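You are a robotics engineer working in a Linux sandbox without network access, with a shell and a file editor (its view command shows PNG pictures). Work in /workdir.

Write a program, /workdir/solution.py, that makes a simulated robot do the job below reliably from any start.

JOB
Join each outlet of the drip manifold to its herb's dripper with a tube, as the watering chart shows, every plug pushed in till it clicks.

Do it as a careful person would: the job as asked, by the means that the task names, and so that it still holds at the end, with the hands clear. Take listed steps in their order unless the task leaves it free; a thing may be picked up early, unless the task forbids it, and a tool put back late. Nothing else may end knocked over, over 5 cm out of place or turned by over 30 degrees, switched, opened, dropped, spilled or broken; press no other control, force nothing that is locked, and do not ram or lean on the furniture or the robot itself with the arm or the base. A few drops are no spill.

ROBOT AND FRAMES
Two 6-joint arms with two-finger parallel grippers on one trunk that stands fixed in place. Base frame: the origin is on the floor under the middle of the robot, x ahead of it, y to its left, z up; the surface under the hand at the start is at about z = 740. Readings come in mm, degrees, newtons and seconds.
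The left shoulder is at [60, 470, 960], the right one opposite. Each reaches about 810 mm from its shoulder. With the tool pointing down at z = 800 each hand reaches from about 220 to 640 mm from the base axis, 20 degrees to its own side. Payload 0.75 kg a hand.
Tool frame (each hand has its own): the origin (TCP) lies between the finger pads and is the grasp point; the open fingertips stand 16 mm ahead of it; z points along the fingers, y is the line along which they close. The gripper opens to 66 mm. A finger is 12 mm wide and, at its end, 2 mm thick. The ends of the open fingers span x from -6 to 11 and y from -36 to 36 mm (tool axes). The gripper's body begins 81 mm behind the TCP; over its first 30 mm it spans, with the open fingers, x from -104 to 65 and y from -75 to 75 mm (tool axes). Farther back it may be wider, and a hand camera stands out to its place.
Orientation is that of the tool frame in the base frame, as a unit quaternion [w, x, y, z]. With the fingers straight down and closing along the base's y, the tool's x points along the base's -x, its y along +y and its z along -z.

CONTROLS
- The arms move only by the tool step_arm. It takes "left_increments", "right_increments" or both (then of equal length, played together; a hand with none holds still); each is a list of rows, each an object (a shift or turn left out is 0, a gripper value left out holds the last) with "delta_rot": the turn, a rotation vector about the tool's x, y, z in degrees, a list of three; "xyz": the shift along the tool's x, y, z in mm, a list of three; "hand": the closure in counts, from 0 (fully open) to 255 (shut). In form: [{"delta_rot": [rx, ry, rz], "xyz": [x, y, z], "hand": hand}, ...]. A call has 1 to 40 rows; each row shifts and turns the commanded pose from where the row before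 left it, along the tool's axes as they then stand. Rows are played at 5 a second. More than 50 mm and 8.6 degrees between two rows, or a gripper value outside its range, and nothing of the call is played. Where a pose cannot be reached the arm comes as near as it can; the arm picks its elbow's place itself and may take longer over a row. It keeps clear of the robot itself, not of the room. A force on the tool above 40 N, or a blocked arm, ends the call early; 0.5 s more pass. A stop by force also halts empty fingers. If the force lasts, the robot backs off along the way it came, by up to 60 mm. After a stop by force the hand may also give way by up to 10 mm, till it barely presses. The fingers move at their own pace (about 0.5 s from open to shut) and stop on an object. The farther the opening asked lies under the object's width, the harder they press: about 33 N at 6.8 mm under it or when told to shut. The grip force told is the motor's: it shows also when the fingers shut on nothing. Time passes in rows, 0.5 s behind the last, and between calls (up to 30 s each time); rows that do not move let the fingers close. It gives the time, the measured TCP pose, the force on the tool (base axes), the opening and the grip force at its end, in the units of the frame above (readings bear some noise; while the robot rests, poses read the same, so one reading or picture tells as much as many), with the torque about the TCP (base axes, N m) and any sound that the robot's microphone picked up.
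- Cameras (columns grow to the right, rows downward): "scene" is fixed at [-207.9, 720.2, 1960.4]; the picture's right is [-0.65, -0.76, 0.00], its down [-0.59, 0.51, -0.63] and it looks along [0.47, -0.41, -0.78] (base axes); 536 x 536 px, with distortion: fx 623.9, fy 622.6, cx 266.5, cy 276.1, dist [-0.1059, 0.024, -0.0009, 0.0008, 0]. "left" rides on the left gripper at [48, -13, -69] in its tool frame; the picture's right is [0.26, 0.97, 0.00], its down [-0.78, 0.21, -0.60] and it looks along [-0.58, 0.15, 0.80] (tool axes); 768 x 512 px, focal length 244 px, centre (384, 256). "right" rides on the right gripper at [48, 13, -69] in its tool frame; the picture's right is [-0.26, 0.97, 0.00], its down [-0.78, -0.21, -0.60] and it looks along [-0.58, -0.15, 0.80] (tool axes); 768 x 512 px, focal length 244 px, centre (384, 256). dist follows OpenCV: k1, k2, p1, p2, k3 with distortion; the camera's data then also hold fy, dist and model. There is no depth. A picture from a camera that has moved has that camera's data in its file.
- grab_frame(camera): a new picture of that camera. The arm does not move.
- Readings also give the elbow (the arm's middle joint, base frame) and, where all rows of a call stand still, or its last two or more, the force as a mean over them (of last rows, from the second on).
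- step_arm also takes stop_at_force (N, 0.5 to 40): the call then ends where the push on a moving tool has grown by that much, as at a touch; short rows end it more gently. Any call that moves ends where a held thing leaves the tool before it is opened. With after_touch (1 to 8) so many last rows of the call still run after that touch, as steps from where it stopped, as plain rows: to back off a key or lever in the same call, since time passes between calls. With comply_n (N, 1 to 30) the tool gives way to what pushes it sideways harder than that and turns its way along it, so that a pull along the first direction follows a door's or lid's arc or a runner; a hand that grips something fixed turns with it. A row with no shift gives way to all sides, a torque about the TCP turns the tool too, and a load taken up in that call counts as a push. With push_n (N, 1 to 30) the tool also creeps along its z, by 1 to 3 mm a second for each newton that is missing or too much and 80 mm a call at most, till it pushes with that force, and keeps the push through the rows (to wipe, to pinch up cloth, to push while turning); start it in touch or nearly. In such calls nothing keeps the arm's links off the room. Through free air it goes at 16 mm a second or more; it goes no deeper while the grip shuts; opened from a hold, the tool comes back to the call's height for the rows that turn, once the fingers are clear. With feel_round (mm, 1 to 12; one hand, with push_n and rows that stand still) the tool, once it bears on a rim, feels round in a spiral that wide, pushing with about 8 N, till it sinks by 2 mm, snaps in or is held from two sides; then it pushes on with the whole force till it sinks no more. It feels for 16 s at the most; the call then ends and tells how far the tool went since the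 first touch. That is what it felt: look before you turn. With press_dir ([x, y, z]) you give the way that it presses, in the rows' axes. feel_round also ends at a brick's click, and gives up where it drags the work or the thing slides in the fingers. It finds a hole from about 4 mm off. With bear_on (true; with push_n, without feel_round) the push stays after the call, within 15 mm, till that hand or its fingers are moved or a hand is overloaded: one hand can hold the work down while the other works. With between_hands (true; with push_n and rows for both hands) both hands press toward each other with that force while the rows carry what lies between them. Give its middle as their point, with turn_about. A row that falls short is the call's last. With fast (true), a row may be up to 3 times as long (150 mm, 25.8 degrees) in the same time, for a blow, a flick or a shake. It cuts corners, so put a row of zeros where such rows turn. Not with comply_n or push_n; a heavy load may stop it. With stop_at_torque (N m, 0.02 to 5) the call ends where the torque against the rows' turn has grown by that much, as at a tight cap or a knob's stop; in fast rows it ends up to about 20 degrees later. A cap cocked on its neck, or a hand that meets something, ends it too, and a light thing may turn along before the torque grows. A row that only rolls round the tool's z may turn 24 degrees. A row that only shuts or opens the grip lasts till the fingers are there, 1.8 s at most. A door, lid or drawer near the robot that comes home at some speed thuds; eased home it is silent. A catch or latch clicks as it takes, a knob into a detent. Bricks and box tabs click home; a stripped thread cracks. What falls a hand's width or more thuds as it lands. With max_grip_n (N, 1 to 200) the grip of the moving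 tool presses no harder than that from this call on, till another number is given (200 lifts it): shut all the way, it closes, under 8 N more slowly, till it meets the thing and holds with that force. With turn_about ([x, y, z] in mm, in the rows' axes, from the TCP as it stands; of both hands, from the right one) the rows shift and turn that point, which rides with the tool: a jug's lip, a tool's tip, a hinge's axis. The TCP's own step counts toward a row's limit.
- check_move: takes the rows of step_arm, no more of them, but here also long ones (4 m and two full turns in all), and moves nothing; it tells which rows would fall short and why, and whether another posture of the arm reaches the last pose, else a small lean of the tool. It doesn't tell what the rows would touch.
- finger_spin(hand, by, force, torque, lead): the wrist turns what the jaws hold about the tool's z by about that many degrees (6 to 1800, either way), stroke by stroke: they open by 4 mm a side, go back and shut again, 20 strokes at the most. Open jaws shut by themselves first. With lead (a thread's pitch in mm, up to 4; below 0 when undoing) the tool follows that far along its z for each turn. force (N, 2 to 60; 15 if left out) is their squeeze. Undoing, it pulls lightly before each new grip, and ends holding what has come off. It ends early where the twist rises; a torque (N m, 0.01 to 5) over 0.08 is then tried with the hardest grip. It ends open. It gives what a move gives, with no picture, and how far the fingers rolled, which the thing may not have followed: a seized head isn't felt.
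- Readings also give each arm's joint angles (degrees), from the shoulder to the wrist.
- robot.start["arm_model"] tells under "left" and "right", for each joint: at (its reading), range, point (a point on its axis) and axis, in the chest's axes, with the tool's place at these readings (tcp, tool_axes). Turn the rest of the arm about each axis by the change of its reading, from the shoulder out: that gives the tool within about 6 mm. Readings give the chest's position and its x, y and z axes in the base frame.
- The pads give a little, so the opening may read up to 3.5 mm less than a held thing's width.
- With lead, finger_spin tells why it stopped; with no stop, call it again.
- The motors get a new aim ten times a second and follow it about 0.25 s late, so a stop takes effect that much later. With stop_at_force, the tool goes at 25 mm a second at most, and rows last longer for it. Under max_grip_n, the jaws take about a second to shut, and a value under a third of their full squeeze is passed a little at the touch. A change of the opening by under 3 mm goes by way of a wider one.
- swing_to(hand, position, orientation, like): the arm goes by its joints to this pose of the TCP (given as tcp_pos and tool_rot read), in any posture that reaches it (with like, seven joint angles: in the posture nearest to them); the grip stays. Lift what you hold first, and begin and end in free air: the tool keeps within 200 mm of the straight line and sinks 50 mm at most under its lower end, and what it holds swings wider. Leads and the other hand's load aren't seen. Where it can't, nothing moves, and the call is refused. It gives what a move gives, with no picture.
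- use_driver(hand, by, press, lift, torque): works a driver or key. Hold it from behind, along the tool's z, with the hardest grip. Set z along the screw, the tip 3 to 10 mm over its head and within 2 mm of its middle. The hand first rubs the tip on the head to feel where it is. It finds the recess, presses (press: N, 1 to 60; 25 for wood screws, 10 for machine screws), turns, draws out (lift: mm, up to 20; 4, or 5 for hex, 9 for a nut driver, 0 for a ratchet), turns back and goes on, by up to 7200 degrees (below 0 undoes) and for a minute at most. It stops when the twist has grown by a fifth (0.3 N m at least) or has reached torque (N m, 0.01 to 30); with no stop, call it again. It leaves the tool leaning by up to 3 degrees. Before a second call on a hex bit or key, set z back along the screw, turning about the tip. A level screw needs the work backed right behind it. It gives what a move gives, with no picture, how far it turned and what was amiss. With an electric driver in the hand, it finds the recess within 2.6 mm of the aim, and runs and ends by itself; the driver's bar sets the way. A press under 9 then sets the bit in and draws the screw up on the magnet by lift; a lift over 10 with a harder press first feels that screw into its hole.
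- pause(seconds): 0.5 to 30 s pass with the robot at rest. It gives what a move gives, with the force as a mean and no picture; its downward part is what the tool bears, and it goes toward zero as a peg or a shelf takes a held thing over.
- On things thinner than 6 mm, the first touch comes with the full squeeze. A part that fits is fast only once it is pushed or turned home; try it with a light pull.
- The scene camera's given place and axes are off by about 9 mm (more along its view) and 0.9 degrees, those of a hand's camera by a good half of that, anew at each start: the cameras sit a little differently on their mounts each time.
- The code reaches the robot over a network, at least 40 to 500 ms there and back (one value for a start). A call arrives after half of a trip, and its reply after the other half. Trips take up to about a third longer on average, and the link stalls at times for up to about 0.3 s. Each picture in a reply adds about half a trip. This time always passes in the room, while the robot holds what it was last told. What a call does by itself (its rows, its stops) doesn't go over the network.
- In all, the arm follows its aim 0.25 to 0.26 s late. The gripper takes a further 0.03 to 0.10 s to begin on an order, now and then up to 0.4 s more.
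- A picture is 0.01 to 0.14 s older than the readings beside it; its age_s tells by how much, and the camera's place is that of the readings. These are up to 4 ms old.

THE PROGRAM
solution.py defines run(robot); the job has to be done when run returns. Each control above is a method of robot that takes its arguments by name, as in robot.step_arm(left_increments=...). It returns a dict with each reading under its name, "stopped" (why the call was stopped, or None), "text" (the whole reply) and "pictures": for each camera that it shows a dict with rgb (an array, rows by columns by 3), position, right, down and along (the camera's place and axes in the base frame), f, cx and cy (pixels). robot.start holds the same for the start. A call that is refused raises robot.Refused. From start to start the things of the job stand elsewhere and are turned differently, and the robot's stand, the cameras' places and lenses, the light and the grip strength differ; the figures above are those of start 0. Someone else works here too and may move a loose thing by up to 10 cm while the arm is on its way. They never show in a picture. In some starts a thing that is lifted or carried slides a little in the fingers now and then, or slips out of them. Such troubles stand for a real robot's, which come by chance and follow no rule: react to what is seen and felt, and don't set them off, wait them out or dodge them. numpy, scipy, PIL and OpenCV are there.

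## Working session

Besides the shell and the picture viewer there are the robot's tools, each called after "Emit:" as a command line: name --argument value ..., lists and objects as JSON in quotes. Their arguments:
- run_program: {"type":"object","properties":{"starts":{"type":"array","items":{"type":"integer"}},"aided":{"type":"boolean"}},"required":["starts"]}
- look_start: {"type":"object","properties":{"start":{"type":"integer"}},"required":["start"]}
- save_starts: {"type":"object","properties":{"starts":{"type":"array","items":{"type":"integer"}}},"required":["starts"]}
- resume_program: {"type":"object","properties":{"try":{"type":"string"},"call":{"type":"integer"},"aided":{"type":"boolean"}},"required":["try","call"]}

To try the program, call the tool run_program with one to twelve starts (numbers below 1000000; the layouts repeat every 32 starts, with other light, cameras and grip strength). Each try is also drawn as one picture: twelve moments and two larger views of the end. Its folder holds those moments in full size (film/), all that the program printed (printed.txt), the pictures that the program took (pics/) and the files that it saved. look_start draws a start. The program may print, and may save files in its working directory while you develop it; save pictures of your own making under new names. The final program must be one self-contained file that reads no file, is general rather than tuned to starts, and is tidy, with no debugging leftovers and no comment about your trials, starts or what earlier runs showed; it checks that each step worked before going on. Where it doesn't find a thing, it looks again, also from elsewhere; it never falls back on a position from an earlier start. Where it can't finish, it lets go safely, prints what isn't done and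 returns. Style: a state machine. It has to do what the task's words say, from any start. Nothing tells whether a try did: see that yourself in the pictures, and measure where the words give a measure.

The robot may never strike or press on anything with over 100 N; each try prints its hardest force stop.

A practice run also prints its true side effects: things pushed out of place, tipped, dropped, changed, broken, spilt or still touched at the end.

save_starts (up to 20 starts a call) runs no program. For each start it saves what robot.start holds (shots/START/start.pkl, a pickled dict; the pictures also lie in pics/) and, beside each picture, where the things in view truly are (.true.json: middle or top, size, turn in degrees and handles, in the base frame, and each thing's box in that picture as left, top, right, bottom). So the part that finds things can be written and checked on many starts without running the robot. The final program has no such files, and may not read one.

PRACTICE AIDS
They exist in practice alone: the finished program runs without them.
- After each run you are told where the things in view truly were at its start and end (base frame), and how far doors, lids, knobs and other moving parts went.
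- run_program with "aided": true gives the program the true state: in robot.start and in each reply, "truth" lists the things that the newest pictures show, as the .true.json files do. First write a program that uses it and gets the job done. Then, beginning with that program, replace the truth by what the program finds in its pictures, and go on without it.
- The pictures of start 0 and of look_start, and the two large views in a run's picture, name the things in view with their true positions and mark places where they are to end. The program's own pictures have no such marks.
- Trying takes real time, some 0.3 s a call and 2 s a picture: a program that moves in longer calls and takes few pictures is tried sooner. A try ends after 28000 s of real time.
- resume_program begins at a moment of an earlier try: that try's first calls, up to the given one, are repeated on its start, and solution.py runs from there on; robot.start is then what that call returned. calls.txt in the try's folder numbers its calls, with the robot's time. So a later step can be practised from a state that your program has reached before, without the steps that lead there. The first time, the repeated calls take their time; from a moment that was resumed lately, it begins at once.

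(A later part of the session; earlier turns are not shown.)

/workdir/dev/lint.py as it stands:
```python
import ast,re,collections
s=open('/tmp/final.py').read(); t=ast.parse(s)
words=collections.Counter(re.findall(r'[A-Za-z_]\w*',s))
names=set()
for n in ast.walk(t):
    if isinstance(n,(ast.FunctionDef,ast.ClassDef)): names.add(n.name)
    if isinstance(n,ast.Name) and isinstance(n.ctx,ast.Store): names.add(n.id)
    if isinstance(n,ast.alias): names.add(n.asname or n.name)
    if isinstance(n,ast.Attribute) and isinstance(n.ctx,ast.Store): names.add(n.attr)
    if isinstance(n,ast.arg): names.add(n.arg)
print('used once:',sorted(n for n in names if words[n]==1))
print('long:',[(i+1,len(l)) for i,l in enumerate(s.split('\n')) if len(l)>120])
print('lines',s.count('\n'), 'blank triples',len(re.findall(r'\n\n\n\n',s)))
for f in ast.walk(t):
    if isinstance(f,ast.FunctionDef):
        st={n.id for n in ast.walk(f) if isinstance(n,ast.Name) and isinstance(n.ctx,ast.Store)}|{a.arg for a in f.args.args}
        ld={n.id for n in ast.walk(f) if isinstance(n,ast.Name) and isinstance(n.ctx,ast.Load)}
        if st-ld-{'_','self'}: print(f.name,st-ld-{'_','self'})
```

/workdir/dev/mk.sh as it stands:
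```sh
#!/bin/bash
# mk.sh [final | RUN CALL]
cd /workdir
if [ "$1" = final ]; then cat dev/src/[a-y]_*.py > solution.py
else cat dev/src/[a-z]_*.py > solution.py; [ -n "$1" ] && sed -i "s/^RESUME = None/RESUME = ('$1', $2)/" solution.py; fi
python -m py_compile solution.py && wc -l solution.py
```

```bash
cd /workdir/dev; mv src src_new; cp -r src_040 src; M=1 timeout 200 python sim.py 0 2 0.1 "(0.6,0.3,0.1)" | cut -c1-150; rm -r src; mv src_new src; cat src/[a-y]_*.py > /tmp/final.py; python lint.py; ./mk.sh final; cp -r src src_042; grep -nE 'open\(|import|print\(|truth|start [0-9]|trial|debug' ../solution.py
```

```text
0 330 3/12 fptcici!ci fptSptcici fptSptci!cici!ci fptci!ciptci fptciptci fptciptci k ['l4/65', 'l56/90', 'l52/90', 'r56/90', 'r56/90', 'r56/90'] OK
1 281 3/12 fptcici fptcici fptcici fptciptci fptciptci fptciptci k ['l4/65', 'l4/65', 'l4/70', 'r56/90', 'r56/90', 'r56/90'] OK
('obst', 'CARRY') 1 seeds; worst 5 (0, ('left', array([542., 127., 877.])))
('obst', 'FETCH') 2 seeds; worst 5 (1, ('left', array([393., 307., 756.])))
('obst', 'INSERT') 2 seeds; worst 0 (0, ('right', array([543.,  25., 873.])))
2 INSERT: moved
2 INSERT: the plug has not clicked
used once: ['carry', 'check', 'choose', 'fetch', 'let_go', 'locate', 'recover', 'survey', 'unplug']
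long: []
lines 2175 blank triples 0
2175 solution.py
9:from dataclasses import dataclass, field, replace
10:from enum import Enum, auto
11:from itertools import combinations, product
13:import cv2
14:import numpy as np
15:from scipy.optimize import least_squares, linear_sum_assignment, minimize
16:from scipy.spatial.distance import cdist
17:from scipy.spatial.transform import Rotation
841:        def residuals(trial):
842:            plug = posed(trial)
1673:            print(f"{state.name}: {setback}")
1694:            print("Not done: the chart and the sockets were not made out, so no tube is plugged in.")
1697:                print(f"Not done: outlet {outlet + 1} is not joined to its dripper.")
```

Emit:
run_program --starts '[128,129,130,131,132,133,134,135,136,137,138,139]'

```text
start 128: the program ran to its end; ended at 695 s after 483 calls; force stops 0; side effects: none; picture: runs/042_start128/film.png
truly, at the start (base frame, mm): drip tube middle [558.0, 322.0, 743.0]; tube plug middle [476.0, 317.0, 747.0], turned -117.0 degrees; tube plug middle [459.0, 283.0, 747.0], turned -117.0 degrees; drip tube middle [441.0, 471.0, 743.0]; tube plug middle [332.0, 452.0, 747.0], turned -57.0 degrees; tube plug middle [352.0, 420.0, 747.0], turned -57.0 degrees; drip tube middle [617.0, 572.0, 743.0]; tube plug middle [512.0, 543.0, 747.0], turned -64.0 degrees; tube plug middle [528.0, 509.0, 747.0], turned -64.0 degrees; drip tube middle [470.0, -190.0, 743.0]; tube plug middle [391.0, -111.0, 747.0], turned -124.0 degrees; tube plug middle [362.0, -163.0, 747.0], turned -116.0 degrees; drip tube middle [465.0, -244.0, 745.0]; tube plug middle [357.0, -236.0, 747.0], turned -85.0 degrees; tube plug middle [359.0, -277.0, 747.0], turned -80.0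 degrees; drip tube middle [426.0, -341.0, 743.0]
truly, at the end (base frame, mm): drip tube middle [496.0, -8.0, 890.0]; tube plug middle [438.0, 16.0, 800.0], turned -47.0 degrees; tube plug middle [540.0, -102.0, 830.0], turned 24.0 degrees; drip tube middle [492.0, 4.0, 914.0]; tube plug middle [438.0, -17.0, 800.0], turned -89.0 degrees; tube plug middle [545.0, 42.0, 830.0], turned -50.0 degrees; drip tube middle [503.0, 49.0, 911.0]; tube plug middle [437.0, 85.0, 800.0], turned -83.0 degrees; tube plug middle [543.0, -30.0, 830.0], turned -22.0 degrees; drip tube middle [484.0, 184.0, 910.0]; tube plug middle [437.0, 119.0, 800.0], turned 115.0 degrees; tube plug middle [553.0, 257.0, 830.0], turned 31.0 degrees; drip tube middle [480.0, 161.0, 909.0]; tube plug middle [436.0, 153.0, 800.0], turned 88.0 degrees; tube plug middle [548.0, 114.0, 830.0], turned 34.0 degrees; drip tube middle [481.0, 116.0, 911.0]

start 129: the program ran to its end; ended at 1250 s after 741 calls; force stops 0; side effects: none; picture: runs/042_start129/film.png
truly, at the start (base frame, mm): drip tube middle [489.0, 326.0, 743.0]; tube plug middle [384.0, 302.0, 747.0], turned -71.0 degrees; tube plug middle [397.0, 266.0, 747.0], turned -71.0 degrees; drip tube middle [486.0, 434.0, 743.0]; tube plug middle [381.0, 418.0, 747.0], turned -74.0 degrees; tube plug middle [383.0, 402.0, 747.0], turned -80.0 degrees; drip tube middle [516.0, 513.0, 745.0]; tube plug middle [420.0, 553.0, 749.0], turned 58.0 degrees; tube plug middle [411.0, 538.0, 747.0], turned 82.0 degrees; drip tube middle [595.0, -209.0, 757.0]; tube plug middle [511.0, -197.0, 747.0], turned -114.0 degrees; tube plug middle [496.0, -232.0, 747.0], turned -115.0 degrees; drip tube middle [419.0,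 -228.0, 743.0]; tube plug middle [345.0, -148.0, 747.0], turned -127.0 degrees; tube plug middle [323.0, -178.0, 747.0], turned -127.0 degrees; drip tube middle [602.0, -337.0, 743.0]
truly, at the end (base frame, mm): drip tube middle [465.0, 88.0, 851.0]; tube plug middle [414.0, 6.0, 800.0], turned -53.0 degrees; tube plug middle [535.0, 58.0, 830.0], turned -22.0 degrees; drip tube middle [510.0, 75.0, 902.0]; tube plug middle [433.0, 106.0, 800.0], turned -119.0 degrees; tube plug middle [533.0, -14.0, 830.0], turned -39.0 degrees; drip tube middle [503.0, 11.0, 896.0]; tube plug middle [420.0, 40.0, 800.0], turned -140.0 degrees; tube plug middle [530.0, -86.0, 830.0], turned -27.0 degrees; drip tube middle [486.0, 180.0, 900.0]; tube plug middle [439.0, 140.0, 800.0], turned 92.0 degrees; tube plug middle [542.0, 273.0, 830.0], turned 35.0 degrees; drip tube middle [474.0, 135.0, 912.0]; tube plug middle [540.0, 201.0, 830.0], turned -90.0 degrees; tube plug middle [427.0, 73.0, 800.0], turned -96.0 degrees; drip tube middle [479.0, 178.0, 907.0]
INSERT: the plug has not clicked
INSERT: the plug has not clicked
INSERT: the plug does not get to its outlet as it sits in the left hand
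INSERT: the plug has not clicked
INSERT: the plug has not clicked
INSERT: the plug does not get to its dripper as it sits in the left hand
TAKE: no hanging plug is found
TAKE: no hanging plug is found
FETCH: no tube is found that can be gripped
TAKE: the left hand does not get at the hanging plug
TAKE: no hanging plug is found

start 130: the program ran to its end; ended at 832 s after 524 calls; force stops 0; side effects: none; picture: runs/042_start130/film.png
truly, at the start (base frame, mm): drip tube middle [536.0, 374.0, 743.0]; tube plug middle [425.0, 378.0, 747.0], turned -59.0 degrees; tube plug middle [445.0, 345.0, 747.0], turned -59.0 degrees; drip tube middle [652.0, 400.0, 743.0]; tube plug middle [550.0, 439.0, 747.0], turned -101.0 degrees; tube plug middle [543.0, 402.0, 747.0], turned -101.0 degrees; drip tube middle [447.0, 425.0, 743.0]; tube plug middle [353.0, 464.0, 747.0], turned -118.0 degrees; tube plug middle [335.0, 431.0, 747.0], turned -118.0 degrees; drip tube middle [473.0, -128.0, 770.0]; tube plug middle [389.0, -70.0, 747.0], turned -104.0 degrees; tube plug middle [378.0, -107.0, 747.0], turned -105.0 degrees; drip tube middle [579.0, -223.0, 743.0]; tube plug middle [477.0, -262.0, 747.0], turned -59.0 degrees; tube plug middle [497.0, -295.0, 747.0], turned -59.0 degrees; drip tube middle [410.0, -360.0, 743.0]
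truly, at the end (base frame, mm): drip tube middle [482.0, -24.0, 912.0]; tube plug middle [420.0, 44.0, 801.0], turned -69.0 degrees; tube plug middle [523.0, -99.0, 830.0], turned -68.0 degrees; drip tube middle [503.0, 69.0, 899.0]; tube plug middle [422.0, 112.0, 800.0], turned -108.0 degrees; tube plug middle [525.0, -27.0, 830.0], turned -17.0 degrees; drip tube middle [453.0, 68.0, 895.0]; tube plug middle [420.0, 11.0, 800.0], turned -89.0 degrees; tube plug middle [526.0, 45.0, 830.0], turned 14.0 degrees; drip tube middle [442.0, 227.0, 890.0]; tube plug middle [531.0, 260.0, 830.0], turned -158.0 degrees; tube plug middle [423.0, 146.0, 800.0], turned -132.0 degrees; drip tube middle [463.0, 128.0, 913.0]; tube plug middle [421.0, 78.0, 800.0], turned 98.0 degrees; tube plug middle [529.0, 188.0, 831.0], turned 32.0 degrees; drip tube middle [470.0, 173.0, 910.0]
INSERT: the plug has not clicked
INSERT: the plug does not get to its outlet as it sits in the left hand
TAKE: the right hand does not get at the hanging plug

start 131: the program ran to its end; ended at 720 s after 486 calls; force stops 0; side effects: none; picture: runs/042_start131/film.png
truly, at the start (base frame, mm): drip tube middle [516.0, 357.0, 743.0]; tube plug middle [411.0, 386.0, 747.0], turned -95.0 degrees; tube plug middle [408.0, 348.0, 747.0], turned -96.0 degrees; drip tube middle [406.0, 406.0, 743.0]; tube plug middle [319.0, 443.0, 747.0], turned -128.0 degrees; tube plug middle [296.0, 414.0, 747.0], turned -128.0 degrees; drip tube middle [630.0, 475.0, 743.0]; tube plug middle [533.0, 525.0, 747.0], turned -107.0 degrees; tube plug middle [522.0, 488.0, 747.0], turned -107.0 degrees; drip tube middle [632.0, -180.0, 743.0]; tube plug middle [522.0, -201.0, 747.0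], turned -52.0 degrees; tube plug middle [546.0, -231.0, 747.0], turned -52.0 degrees; drip tube middle [516.0, -192.0, 749.0]; tube plug middle [419.0, -147.0, 747.0], turned -107.0 degrees; tube plug middle [408.0, -183.0, 747.0], turned -107.0 degrees; drip tube middle [550.0, -315.0, 743.0]
truly, at the end (base frame, mm): drip tube middle [492.0, 62.0, 910.0]; tube plug middle [418.0, 102.0, 800.0], turned -90.0 degrees; tube plug middle [539.0, -15.0, 830.0], turned -23.0 degrees; drip tube middle [482.0, 12.0, 911.0]; tube plug middle [537.0, 56.0, 830.0], turned 150.0 degrees; tube plug middle [411.0, 0.0, 800.0], turned -99.0 degrees; drip tube middle [463.0, -38.0, 908.0]; tube plug middle [540.0, -87.0, 830.0], turned 109.0 degrees; tube plug middle [413.0, 34.0, 800.0], turned -100.0 degrees; drip tube middle [466.0, 192.0, 911.0]; tube plug middle [534.0, 272.0, 830.0], turned -148.0 degrees; tube plug middle [420.0, 136.0, 800.0], turned -87.0 degrees; drip tube middle [471.0, 186.0, 899.0]; tube plug middle [536.0, 129.0, 830.0], turned -135.0 degrees; tube plug middle [422.0, 170.0, 800.0], turned -98.0 degrees; drip tube middle [461.0, 134.0, 910.0]
TAKE: the plug hangs too near the manifold
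TAKE: the plug hangs too near the manifold

start 132: the program ran to its end; ended at 830 s after 497 calls; force stops 0; side effects: none; picture: runs/042_start132/film.png
truly, at the start (base frame, mm): drip tube middle [534.0, 413.0, 743.0]; tube plug middle [436.0, 361.0, 747.0], turned -54.0 degrees; tube plug middle [457.0, 343.0, 747.0], turned -61.0 degrees; drip tube middle [436.0, 393.0, 745.0]; tube plug middle [335.0, 385.0, 747.0], turned -90.0 degrees; tube plug middle [335.0, 347.0, 747.0], turned -92.0 degrees; drip tube middle [510.0, 464.0, 746.0]; tube plug middle [409.0, 500.0, 747.0], turned -98.0 degrees; tube plug middle [400.0, 462.0, 747.0], turned -97.0 degrees; drip tube middle [424.0, -46.0, 743.0]; tube plug middle [316.0, -27.0, 747.0], turned -89.0 degrees; tube plug middle [317.0, -65.0, 747.0], turned -89.0 degrees; drip tube middle [506.0, -133.0, 743.0]; tube plug middle [395.0, -131.0, 747.0], turned -71.0 degrees; tube plug middle [407.0, -167.0, 747.0], turned -71.0 degrees; drip tube middle [475.0, -287.0, 743.0]
truly, at the end (base frame, mm): drip tube middle [496.0, 15.0, 911.0]; tube plug middle [432.0, 46.0, 800.0], turned -104.0 degrees; tube plug middle [533.0, -64.0, 830.0], turned -37.0 degrees; drip tube middle [480.0, 52.0, 913.0]; tube plug middle [528.0, 80.0, 830.0], turned 152.0 degrees; tube plug middle [432.0, 13.0, 800.0], turned -96.0 degrees; drip tube middle [483.0, 65.0, 914.0]; tube plug middle [531.0, 8.0, 830.0], turned 111.0 degrees; tube plug middle [432.0, 114.0, 800.0], turned -95.0 degrees; drip tube middle [467.0, 148.0, 913.0]; tube plug middle [523.0, 223.0, 830.0], turned -140.0 degrees; tube plug middle [432.0, 80.0, 800.0], turned -85.0 degrees; drip tube middle [467.0, 210.0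, 912.0]; tube plug middle [520.0, 295.0, 830.0], turned -148.0 degrees; tube plug middle [432.0, 148.0, 800.0], turned -76.0 degrees; drip tube middle [466.0, 197.0, 907.0]
TAKE: the plug hangs too near the manifold
TAKE: the plug hangs too near the manifold

start 133: the program ran to its end; ended at 749 s after 475 calls; force stops 0; side effects: none; picture: runs/042_start133/film.png
truly, at the start (base frame, mm): drip tube middle [425.0, 462.0, 743.0]; tube plug middle [318.0, 450.0, 747.0], turned -73.0 degrees; tube plug middle [324.0, 416.0, 747.0], turned -73.0 degrees; drip tube middle [520.0, 505.0, 745.0]; tube plug middle [407.0, 495.0, 747.0], turned -75.0 degrees; tube plug middle [435.0, 434.0, 748.0], turned -63.0 degrees; drip tube middle [403.0, 539.0, 743.0]; tube plug middle [294.0, 547.0, 747.0], turned -84.0 degrees; tube plug middle [298.0, 509.0, 747.0], turned -84.0 degrees; drip tube middle [468.0, -73.0, 748.0]; tube plug middle [402.0, -23.0, 747.0], turned -61.0 degrees; tube plug middle [420.0, -56.0, 747.0], turned -61.0 degrees; drip tube middle [520.0, -169.0, 743.0]; tube plug middle [411.0, -165.0, 747.0], turned -82.0 degrees; tube plug middle [416.0, -202.0, 747.0], turned -82.0 degrees; drip tube middle [458.0, -273.0, 743.0]
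truly, at the end (base frame, mm): drip tube middle [467.0, 82.0, 918.0]; tube plug middle [438.0, 66.0, 800.0], turned -85.0 degrees; tube plug middle [514.0, 85.0, 830.0], turned -24.0 degrees; drip tube middle [460.0, 84.0, 907.0]; tube plug middle [512.0, 13.0, 830.0], turned 120.0 degrees; tube plug middle [436.0, 168.0, 800.0], turned -88.0 degrees; drip tube middle [457.0, 15.0, 908.0]; tube plug middle [510.0, -58.0, 831.0], turned 115.0 degrees; tube plug middle [437.0, 100.0, 801.0], turned -92.0 degrees; drip tube middle [444.0, 281.0, 895.0]; tube plug middle [435.0, 202.0, 800.0], turned 136.0 degrees; tube plug middle [519.0, 301.0, 831.0], turned 45.0 degrees; drip tube middle [467.0, 180.0, 916.0]; tube plug middle [518.0, 229.0, 830.0], turned -150.0 degrees; tube plug middle [436.0, 134.0, 800.0], turned -85.0 degrees; drip tube middle [473.0, 227.0, 907.0]
SURVEY: a word of the chart is hidden

start 134: the program ran to its end; ended at 1195 s after 748 calls; force stops 0; side effects: none; picture: runs/042_start134/film.png
truly, at the start (base frame, mm): drip tube middle [539.0, 329.0, 745.0]; tube plug middle [432.0, 331.0, 747.0], turned -83.0 degrees; tube plug middle [433.0, 308.0, 747.0], turned -86.0 degrees; drip tube middle [538.0, 362.0, 748.0]; tube plug middle [458.0, 432.0, 747.0], turned 42.0 degrees; tube plug middle [447.0, 416.0, 748.0], turned 66.0 degrees; drip tube middle [439.0, 459.0, 743.0]; tube plug middle [365.0, 427.0, 747.0], turned -99.0 degrees; tube plug middle [359.0, 389.0, 747.0], turned -98.0 degrees; drip tube middle [547.0, -164.0, 743.0]; tube plug middle [435.0, -166.0, 747.0], turned -57.0 degrees; tube plug middle [456.0, -198.0, 747.0], turned -57.0 degrees; drip tube middle [401.0, -253.0, 743.0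]; tube plug middle [294.0, -280.0, 747.0], turned -62.0 degrees; tube plug middle [311.0, -313.0, 747.0], turned -62.0 degrees; drip tube middle [513.0, -385.0, 743.0]
truly, at the end (base frame, mm): drip tube middle [507.0, 68.0, 899.0]; tube plug middle [434.0, 107.0, 800.0], turned -104.0 degrees; drip tube middle [501.0, -4.0, 901.0]; tube plug middle [438.0, 39.0, 800.0], turned 79.0 degrees; drip tube middle [447.0, 81.0, 834.0]; tube plug middle [440.0, 7.0, 801.0], turned -83.0 degrees; tube plug middle [512.0, 46.0, 830.0], turned -43.0 degrees; drip tube middle [446.0, 211.0, 896.0]; tube plug middle [515.0, 261.0, 830.0], turned -46.0 degrees; tube plug middle [433.0, 141.0, 800.0], turned 138.0 degrees; drip tube middle [456.0, 163.0, 911.0]; tube plug middle [513.0, 117.0, 830.0], turned -150.0 degrees; tube plug middle [431.0, 175.0, 800.0], turned -99.0 degrees; drip tube middle [456.0, 122.0, 909.0]; tube plug middle [436.0, 73.0, 800.0], turned 165.0 degrees; tube plug middle [514.0, 189.0, 830.0], turned 36.0 degrees
SURVEY: a word of the chart is hidden
SURVEY: a word of the chart is hidden
INSERT: the plug does not get to its dripper as it sits in the right hand
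INSERT: the plug has not clicked
INSERT: the plug has not clicked
INSERT: the plug has not clicked
INSERT: the plug does not get to its outlet as it sits in the left hand
TAKE: the right hand does not get at the hanging plug
TAKE: the plug hangs too near the manifold
INSERT: the plug has not clicked

start 135: the program ran to its end; ended at 670 s after 465 calls; force stops 0; side effects: none; picture: runs/042_start135/film.png
truly, at the start (base frame, mm): drip tube middle [548.0, 322.0, 743.0]; tube plug middle [456.0, 375.0, 747.0], turned -116.0 degrees; tube plug middle [439.0, 341.0, 747.0], turned -117.0 degrees; drip tube middle [579.0, 430.0, 743.0]; tube plug middle [475.0, 462.0, 747.0], turned -97.0 degrees; tube plug middle [470.0, 425.0, 747.0], turned -97.0 degrees; drip tube middle [416.0, 487.0, 743.0]; tube plug middle [318.0, 512.0, 747.0], turned -110.0 degrees; tube plug middle [305.0, 477.0, 747.0], turned -110.0 degrees; drip tube middle [438.0, -219.0, 743.0]; tube plug middle [335.0, -182.0, 747.0], turned -99.0 degrees; tube plug middle [329.0, -220.0, 747.0], turned -99.0 degrees; drip tube middle [476.0, -327.0, 743.0]; tube plug middle [369.0, -306.0, 747.0], turned -91.0 degrees; tube plug middle [368.0, -344.0, 747.0], turned -91.0 degrees; drip tube middle [608.0, -370.0, 743.0]
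truly, at the end (base frame, mm): drip tube middle [463.0, -25.0, 909.0]; tube plug middle [402.0, 21.0, 800.0], turned -77.0 degrees; drip tube middle [455.0, -22.0, 913.0]; tube plug middle [505.0, 28.0, 830.0], turned 114.0 degrees; tube plug middle [406.0, -12.0, 800.0], turned -91.0 degrees; drip tube middle [455.0, 25.0, 912.0]; tube plug middle [504.0, -43.0, 830.0], turned 132.0 degrees; tube plug middle [396.0, 88.0, 800.0], turned -91.0 degrees; drip tube middle [442.0, 155.0, 908.0]; tube plug middle [506.0, 101.0, 830.0], turned -146.0 degrees; tube plug middle [389.0, 156.0, 800.0], turned -97.0 degrees; drip tube middle [441.0, 113.0, 913.0]; tube plug middle [399.0, 55.0, 800.0], turned 103.0 degrees; tube plug middle [507.0, 173.0, 830.0], turned 29.0 degrees; drip tube middle [435.0, 183.0, 912.0]; tube plug middle [392.0, 123.0, 800.0], turned 115.0 degrees
TAKE: the plug hangs too near the manifold
TAKE: the plug hangs too near the manifold

start 136: the program ran to its end; ended at 768 s after 458 calls; force stops 0; side effects: none; picture: runs/042_start136/film.png
truly, at the start (base frame, mm): drip tube middle [606.0, 476.0, 743.0]; tube plug middle [509.0, 427.0, 747.0], turned -52.0 degrees; tube plug middle [528.0, 400.0, 747.0], turned -55.0 degrees; drip tube middle [416.0, 466.0, 743.0]; tube plug middle [365.0, 567.0, 747.0], turned -142.0 degrees; tube plug middle [312.0, 512.0, 747.0], turned -127.0 degrees; drip tube middle [424.0, 433.0, 749.0]; tube plug middle [316.0, 449.0, 748.0], turned -88.0 degrees; tube plug middle [318.0, 413.0, 747.0], turned -90.0 degrees; drip tube middle [414.0, -192.0, 743.0]; tube plug middle [330.0, -122.0, 747.0], turned -120.0 degrees; tube plug middle [311.0, -155.0, 747.0], turned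 -120.0 degrees; drip tube middle [592.0, -192.0, 743.0]; tube plug middle [499.0, -246.0, 747.0], turned -49.0 degrees; tube plug middle [514.0, -267.0, 747.0], turned -56.0 degrees; drip tube middle [456.0, -317.0, 743.0]
truly, at the end (base frame, mm): drip tube middle [474.0, 22.0, 911.0]; tube plug middle [404.0, 68.0, 800.0], turned -89.0 degrees; tube plug middle [542.0, -54.0, 830.0], turned -19.0 degrees; drip tube middle [449.0, 49.0, 890.0]; tube plug middle [536.0, 18.0, 830.0], turned 127.0 degrees; tube plug middle [401.0, 136.0, 800.0], turned -89.0 degrees; drip tube middle [462.0, 72.0, 913.0]; tube plug middle [406.0, 35.0, 800.0], turned -93.0 degrees; tube plug middle [529.0, 89.0, 830.0], turned -7.0 degrees; drip tube middle [451.0, 165.0, 911.0]; tube plug middle [402.0, 102.0, 800.0], turned 107.0 degrees; tube plug middle [517.0, 233.0, 830.0], turned 38.0 degrees; drip tube middle [442.0, 238.0, 910.0]; tube plug middle [510.0, 305.0, 830.0], turned -143.0 degrees; tube plug middle [398.0, 170.0, 800.0], turned -67.0 degrees; drip tube middle [455.0, 211.0, 906.0]

start 137: the program ran to its end; ended at 908 s after 507 calls; force stops 0; side effects: none; picture: runs/042_start137/film.png
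truly, at the start (base frame, mm): drip tube middle [541.0, 264.0, 778.0]; tube plug middle [454.0, 307.0, 747.0], turned -106.0 degrees; tube plug middle [444.0, 270.0, 747.0], turned -106.0 degrees; drip tube middle [679.0, 385.0, 743.0]; tube plug middle [599.0, 459.0, 747.0], turned -123.0 degrees; tube plug middle [579.0, 427.0, 747.0], turned -123.0 degrees; drip tube middle [478.0, 424.0, 743.0]; tube plug middle [374.0, 457.0, 747.0], turned -97.0 degrees; tube plug middle [369.0, 420.0, 747.0], turned -97.0 degrees; drip tube middle [463.0, -136.0, 743.0]; tube plug middle [365.0, -110.0, 747.0], turned -57.0 degrees; tube plug middle [385.0, -141.0, 747.0], turned -57.0 degrees; drip tube middle [449.0, -300.0, 743.0]; tube plug middle [343.0, -273.0, 747.0], turned -94.0 degrees; tube plug middle [340.0, -310.0, 747.0], turned -94.0 degrees; drip tube middle [550.0, -403.0, 743.0]
truly, at the end (base frame, mm): drip tube middle [519.0, 32.0, 915.0]; tube plug middle [468.0, 91.0, 800.0], turned -88.0 degrees; tube plug middle [560.0, -49.0, 831.0], turned -8.0 degrees; drip tube middle [517.0, -26.0, 910.0]; tube plug middle [458.0, 24.0, 800.0], turned -52.0 degrees; tube plug middle [554.0, -120.0, 831.0], turned -8.0 degrees; drip tube middle [506.0, -18.0, 915.0]; tube plug middle [566.0, 22.0, 831.0], turned 129.0 degrees; tube plug middle [453.0, -9.0, 800.0], turned -93.0 degrees; drip tube middle [516.0, 199.0, 910.0]; tube plug middle [473.0, 125.0, 800.0], turned 99.0 degrees; tube plug middle [585.0, 237.0, 830.0], turned 28.0 degrees; drip tube middle [522.0, 153.0, 909.0]; tube plug middle [572.0, 95.0, 830.0], turned -156.0 degrees; tube plug middle [477.0, 158.0, 800.0], turned -78.0 degrees; drip tube middle [509.0, 109.0, 913.0]
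INSERT: the plug has not clicked
INSERT: the plug does not get to its outlet as it sits in the left hand

start 138: the program ran to its end; ended at 786 s after 503 calls; force stops 0; side effects: none; picture: runs/042_start138/film.png
truly, at the start (base frame, mm): drip tube middle [524.0, 365.0, 743.0]; tube plug middle [420.0, 332.0, 747.0], turned -63.0 degrees; tube plug middle [437.0, 299.0, 747.0], turned -63.0 degrees; drip tube middle [426.0, 368.0, 743.0]; tube plug middle [323.0, 336.0, 747.0], turned -67.0 degrees; tube plug middle [338.0, 301.0, 747.0], turned -67.0 degrees; drip tube middle [535.0, 537.0, 743.0]; tube plug middle [426.0, 535.0, 747.0], turned -79.0 degrees; tube plug middle [433.0, 498.0, 747.0], turned -79.0 degrees; drip tube middle [481.0, -259.0, 748.0]; tube plug middle [452.0, -161.0, 749.0], turned 3.0 degrees; tube plug middle [430.0, -165.0, 747.0], turned 35.0 degrees; drip tube middle [414.0, -231.0, 751.0]; tube plug middle [311.0, -245.0, 748.0], turned 90.0 degrees; tube plug middle [313.0, -263.0, 747.0], turned 114.0 degrees; drip tube middle [425.0, -360.0, 743.0]
truly, at the end (base frame, mm): drip tube middle [460.0, -14.0, 912.0]; tube plug middle [398.0, 39.0, 800.0], turned -95.0 degrees; tube plug middle [522.0, -95.0, 830.0], turned -11.0 degrees; drip tube middle [445.0, 18.0, 896.0]; tube plug middle [522.0, -23.0, 830.0], turned 125.0 degrees; tube plug middle [409.0, 106.0, 800.0], turned -99.0 degrees; drip tube middle [455.0, 31.0, 914.0]; tube plug middle [393.0, 6.0, 800.0], turned -92.0 degrees; tube plug middle [522.0, 49.0, 830.0], turned -13.0 degrees; drip tube middle [460.0, 198.0, 913.0]; tube plug middle [415.0, 140.0, 800.0], turned -88.0 degrees; drip tube middle [448.0, 131.0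, 910.0]; tube plug middle [522.0, 193.0, 830.0], turned -157.0 degrees; tube plug middle [404.0, 72.0, 800.0], turned -90.0 degrees; drip tube middle [472.0, 163.0, 910.0]; tube plug middle [420.0, 173.0, 800.0], turned 85.0 degrees
SURVEY: a word of the chart is hidden
TAKE: the plug hangs too near the manifold

start 139: the program ran to its end; ended at 876 s after 561 calls; force stops 0; side effects: none; picture: runs/042_start139/film.png
truly, at the start (base frame, mm): drip tube middle [488.0, 293.0, 743.0]; tube plug middle [422.0, 286.0, 747.0], turned -127.0 degrees; tube plug middle [399.0, 256.0, 747.0], turned -127.0 degrees; drip tube middle [441.0, 411.0, 743.0]; tube plug middle [332.0, 403.0, 747.0], turned -75.0 degrees; tube plug middle [342.0, 366.0, 747.0], turned -75.0 degrees; drip tube middle [594.0, 543.0, 743.0]; tube plug middle [488.0, 521.0, 747.0], turned -68.0 degrees; drip tube middle [401.0, -116.0, 743.0]; tube plug middle [300.0, -76.0, 747.0], turned -102.0 degrees; tube plug middle [292.0, -113.0, 747.0], turned -102.0 degrees; drip tube middle [504.0, -252.0, 743.0]; tube plug middle [396.0, -238.0, 747.0], turned -87.0 degrees; tube plug middle [398.0, -276.0, 747.0], turned -87.0 degrees; drip tube middle [423.0, -393.0, 743.0]; tube plug middle [324.0, -348.0, 747.0], turned -104.0 degrees
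truly, at the end (base frame, mm): drip tube middle [464.0, 3.0, 891.0]; tube plug middle [396.0, 35.0, 800.0], turned -53.0 degrees; tube plug middle [514.0, -103.0, 830.0], turned 18.0 degrees; drip tube middle [447.0, 71.0, 877.0]; tube plug middle [391.0, 2.0, 800.0], turned -90.0 degrees; tube plug middle [520.0, 40.0, 830.0], turned -20.0 degrees; drip tube middle [477.0, 66.0, 905.0]; tube plug middle [405.0, 102.0, 800.0], turned -35.0 degrees; tube plug middle [517.0, -31.0, 830.0], turned -22.0 degrees; drip tube middle [460.0, 194.0, 912.0]; tube plug middle [410.0, 136.0, 800.0], turned 107.0 degrees; tube plug middle [530.0, 256.0, 830.0], turned 27.0 degrees; drip tube middle [456.0, 125.0, 912.0]; tube plug middle [527.0, 184.0, 830.0], turned -144.0 degrees; tube plug middle [401.0, 69.0, 800.0], turned -101.0 degrees; drip tube middle [463.0, 167.0, 909.0]
INSERT: the plug has not clicked
INSERT: the plug does not get to its outlet as it sits in the left hand
INSERT: the plug has not clicked
INSERT: the plug is not clearly seen between the fingers
INSERT: the plug does not get to its outlet as it sits in the left hand
```

```bash
cd /workdir; head -c 1500 runs/042_start128/calls.txt; echo; ls runs/042_start128 runs/042_start128/film; ls runs/042_start128/pics | tail -6; grep -ciE 'leant|meet the|thud|pop' runs/042_start*/calls.txt
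cat > dev/v42.py <<'EOF'
import cv2,glob,sys,numpy as np
ims=[]
for s in sys.argv[2:]:
    fs=sorted(glob.glob(f'/workdir/runs/{sys.argv[1]}_start{s}/pics/*.png'),key=lambda f:int(f.split('/')[-1].split('_')[0]))
    for f in fs[-2:]:
        im=np.ascontiguousarray(cv2.imread(f)[::-1,::-1][40:470,120:660]); im=cv2.resize(im,None,fx=0.9,fy=0.9,interpolation=cv2.INTER_AREA)
        cv2.putText(im,f'{s} {f.split("/")[-1]}',(5,20),0,0.6,(0,255,255),2); ims.append(im)
cv2.imwrite('/workdir/dev/m.png',np.vstack([np.hstack(ims[i:i+4]) for i in range(0,len(ims),4)]))
EOF
python dev/v42.py 042 128 129 130 131 132 133
```

```text
1 0.8 s step_arm
2 2.8 s step_arm
3 2.9 s grab_frame
4 3.1 s grab_frame
5 4.4 s step_arm
6 4.5 s grab_frame
7 4.7 s grab_frame
8 7.4 s step_arm
9 7.5 s grab_frame
10 9.8 s step_arm
11 9.9 s grab_frame
12 11.5 s step_arm
13 11.7 s grab_frame
14 13.4 s step_arm
15 13.5 s grab_frame
16 14.8 s step_arm
17 15.0 s grab_frame
18 18.5 s step_arm
19 21.2 s step_arm
20 21.4 s grab_frame
21 24.2 s step_arm
22 24.4 s grab_frame
23 26.1 s step_arm
24 26.2 s grab_frame
25 28.3 s step_arm
26 28.4 s grab_frame
27 32.1 s step_arm
28 39.3 s step_arm
29 40.5 s step_arm
30 40.7 s grab_frame
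31 43.7 s step_arm
32 43.8 s grab_frame
33 45.2 s step_arm
34 45.3 s grab_frame
35 46.6 s step_arm
36 47.6 s step_arm
37 48.5 s step_arm
38 49.4 s step_arm
39 51.5 s step_arm
40 52.4 s step_arm
41 53.4 s step_arm
42 57.8 s step_arm
43 57.9 s grab_frame
44 61.4 s step_arm
45 62.3 s step_arm
46 65.9 s step_arm
47 66.0 s grab_frame
48 66.3 s grab_frame
49 67.6 s pause
50 67.7 s grab_frame
51 69.1 s step_arm
52 69.2 s grab_frame
53 76.0 s step_arm
54 76.1 s grab_frame
55 77.3 s step_arm
56 78.7 s step_arm
57 78.8 s grab_frame
58 80.2 s step_arm
59 80.3 s grab_frame
60 81.7 s step_arm
61 86.9 s step_arm
62 87.0 s grab_frame
63 88.5 s step_arm
64 88.6 s grab_frame
65 91.0 s step_arm
66 91.8 s step_arm
67 92.6 s step_arm
68 93.9 s step_arm
69 98.6 s step_arm
70 99.5 s step_arm
71 100.5 s step_arm
72 102.1 s step_arm
73 104.4 s step_arm
74 107.6 s step_arm
75 110.6 s step_arm
76 110.7 s grab_frame
77 112.1 s step_arm
runs/042_start128:
calls.txt
film
film.png
pics
printed.txt
solution.py

runs/042_start128/film:
00_0s.png
01_24s.png
02_66s.png
03_93s.png
04_116s.png
05_147s.png
06_217s.png
07_273s.png
08_342s.png
09_428s.png
10_596s.png
11_695s.png
512_left.json
512_left.png
526_left.json
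526_left.png
530_right.json
530_right.png
runs/042_start128/calls.txt:0
runs/042_start129/calls.txt:0
runs/042_start130/calls.txt:0
runs/042_start131/calls.txt:0
runs/042_start132/calls.txt:0
runs/042_start133/calls.txt:0
runs/042_start134/calls.txt:0
runs/042_start135/calls.txt:0
runs/042_start136/calls.txt:0
runs/042_start137/calls.txt:0
runs/042_start138/calls.txt:0
runs/042_start139/calls.txt:0
```

View /workdir/dev/m.png

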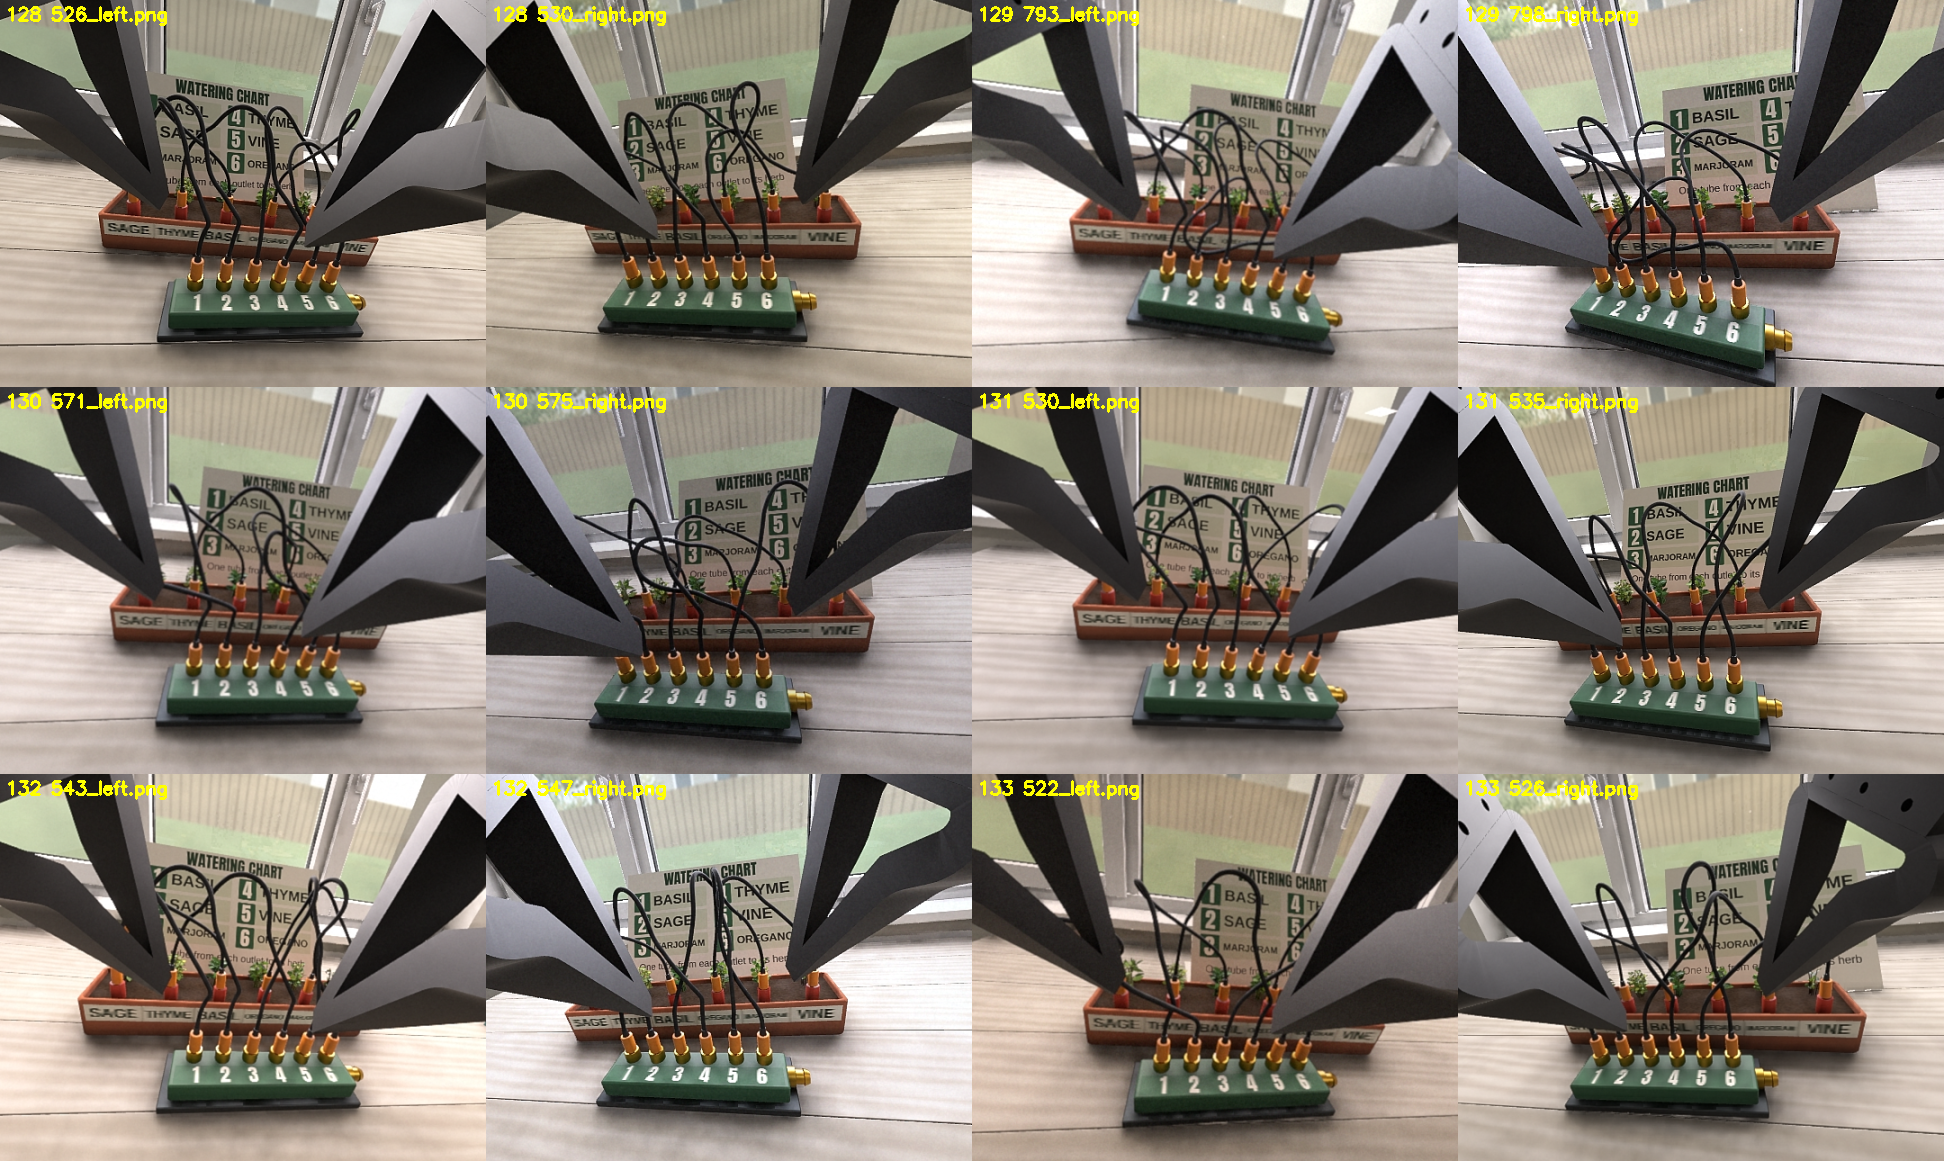

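```bash
cd /workdir; python dev/v42.py 042 134 135 136 137 138 139
```

```text
(no output)
```

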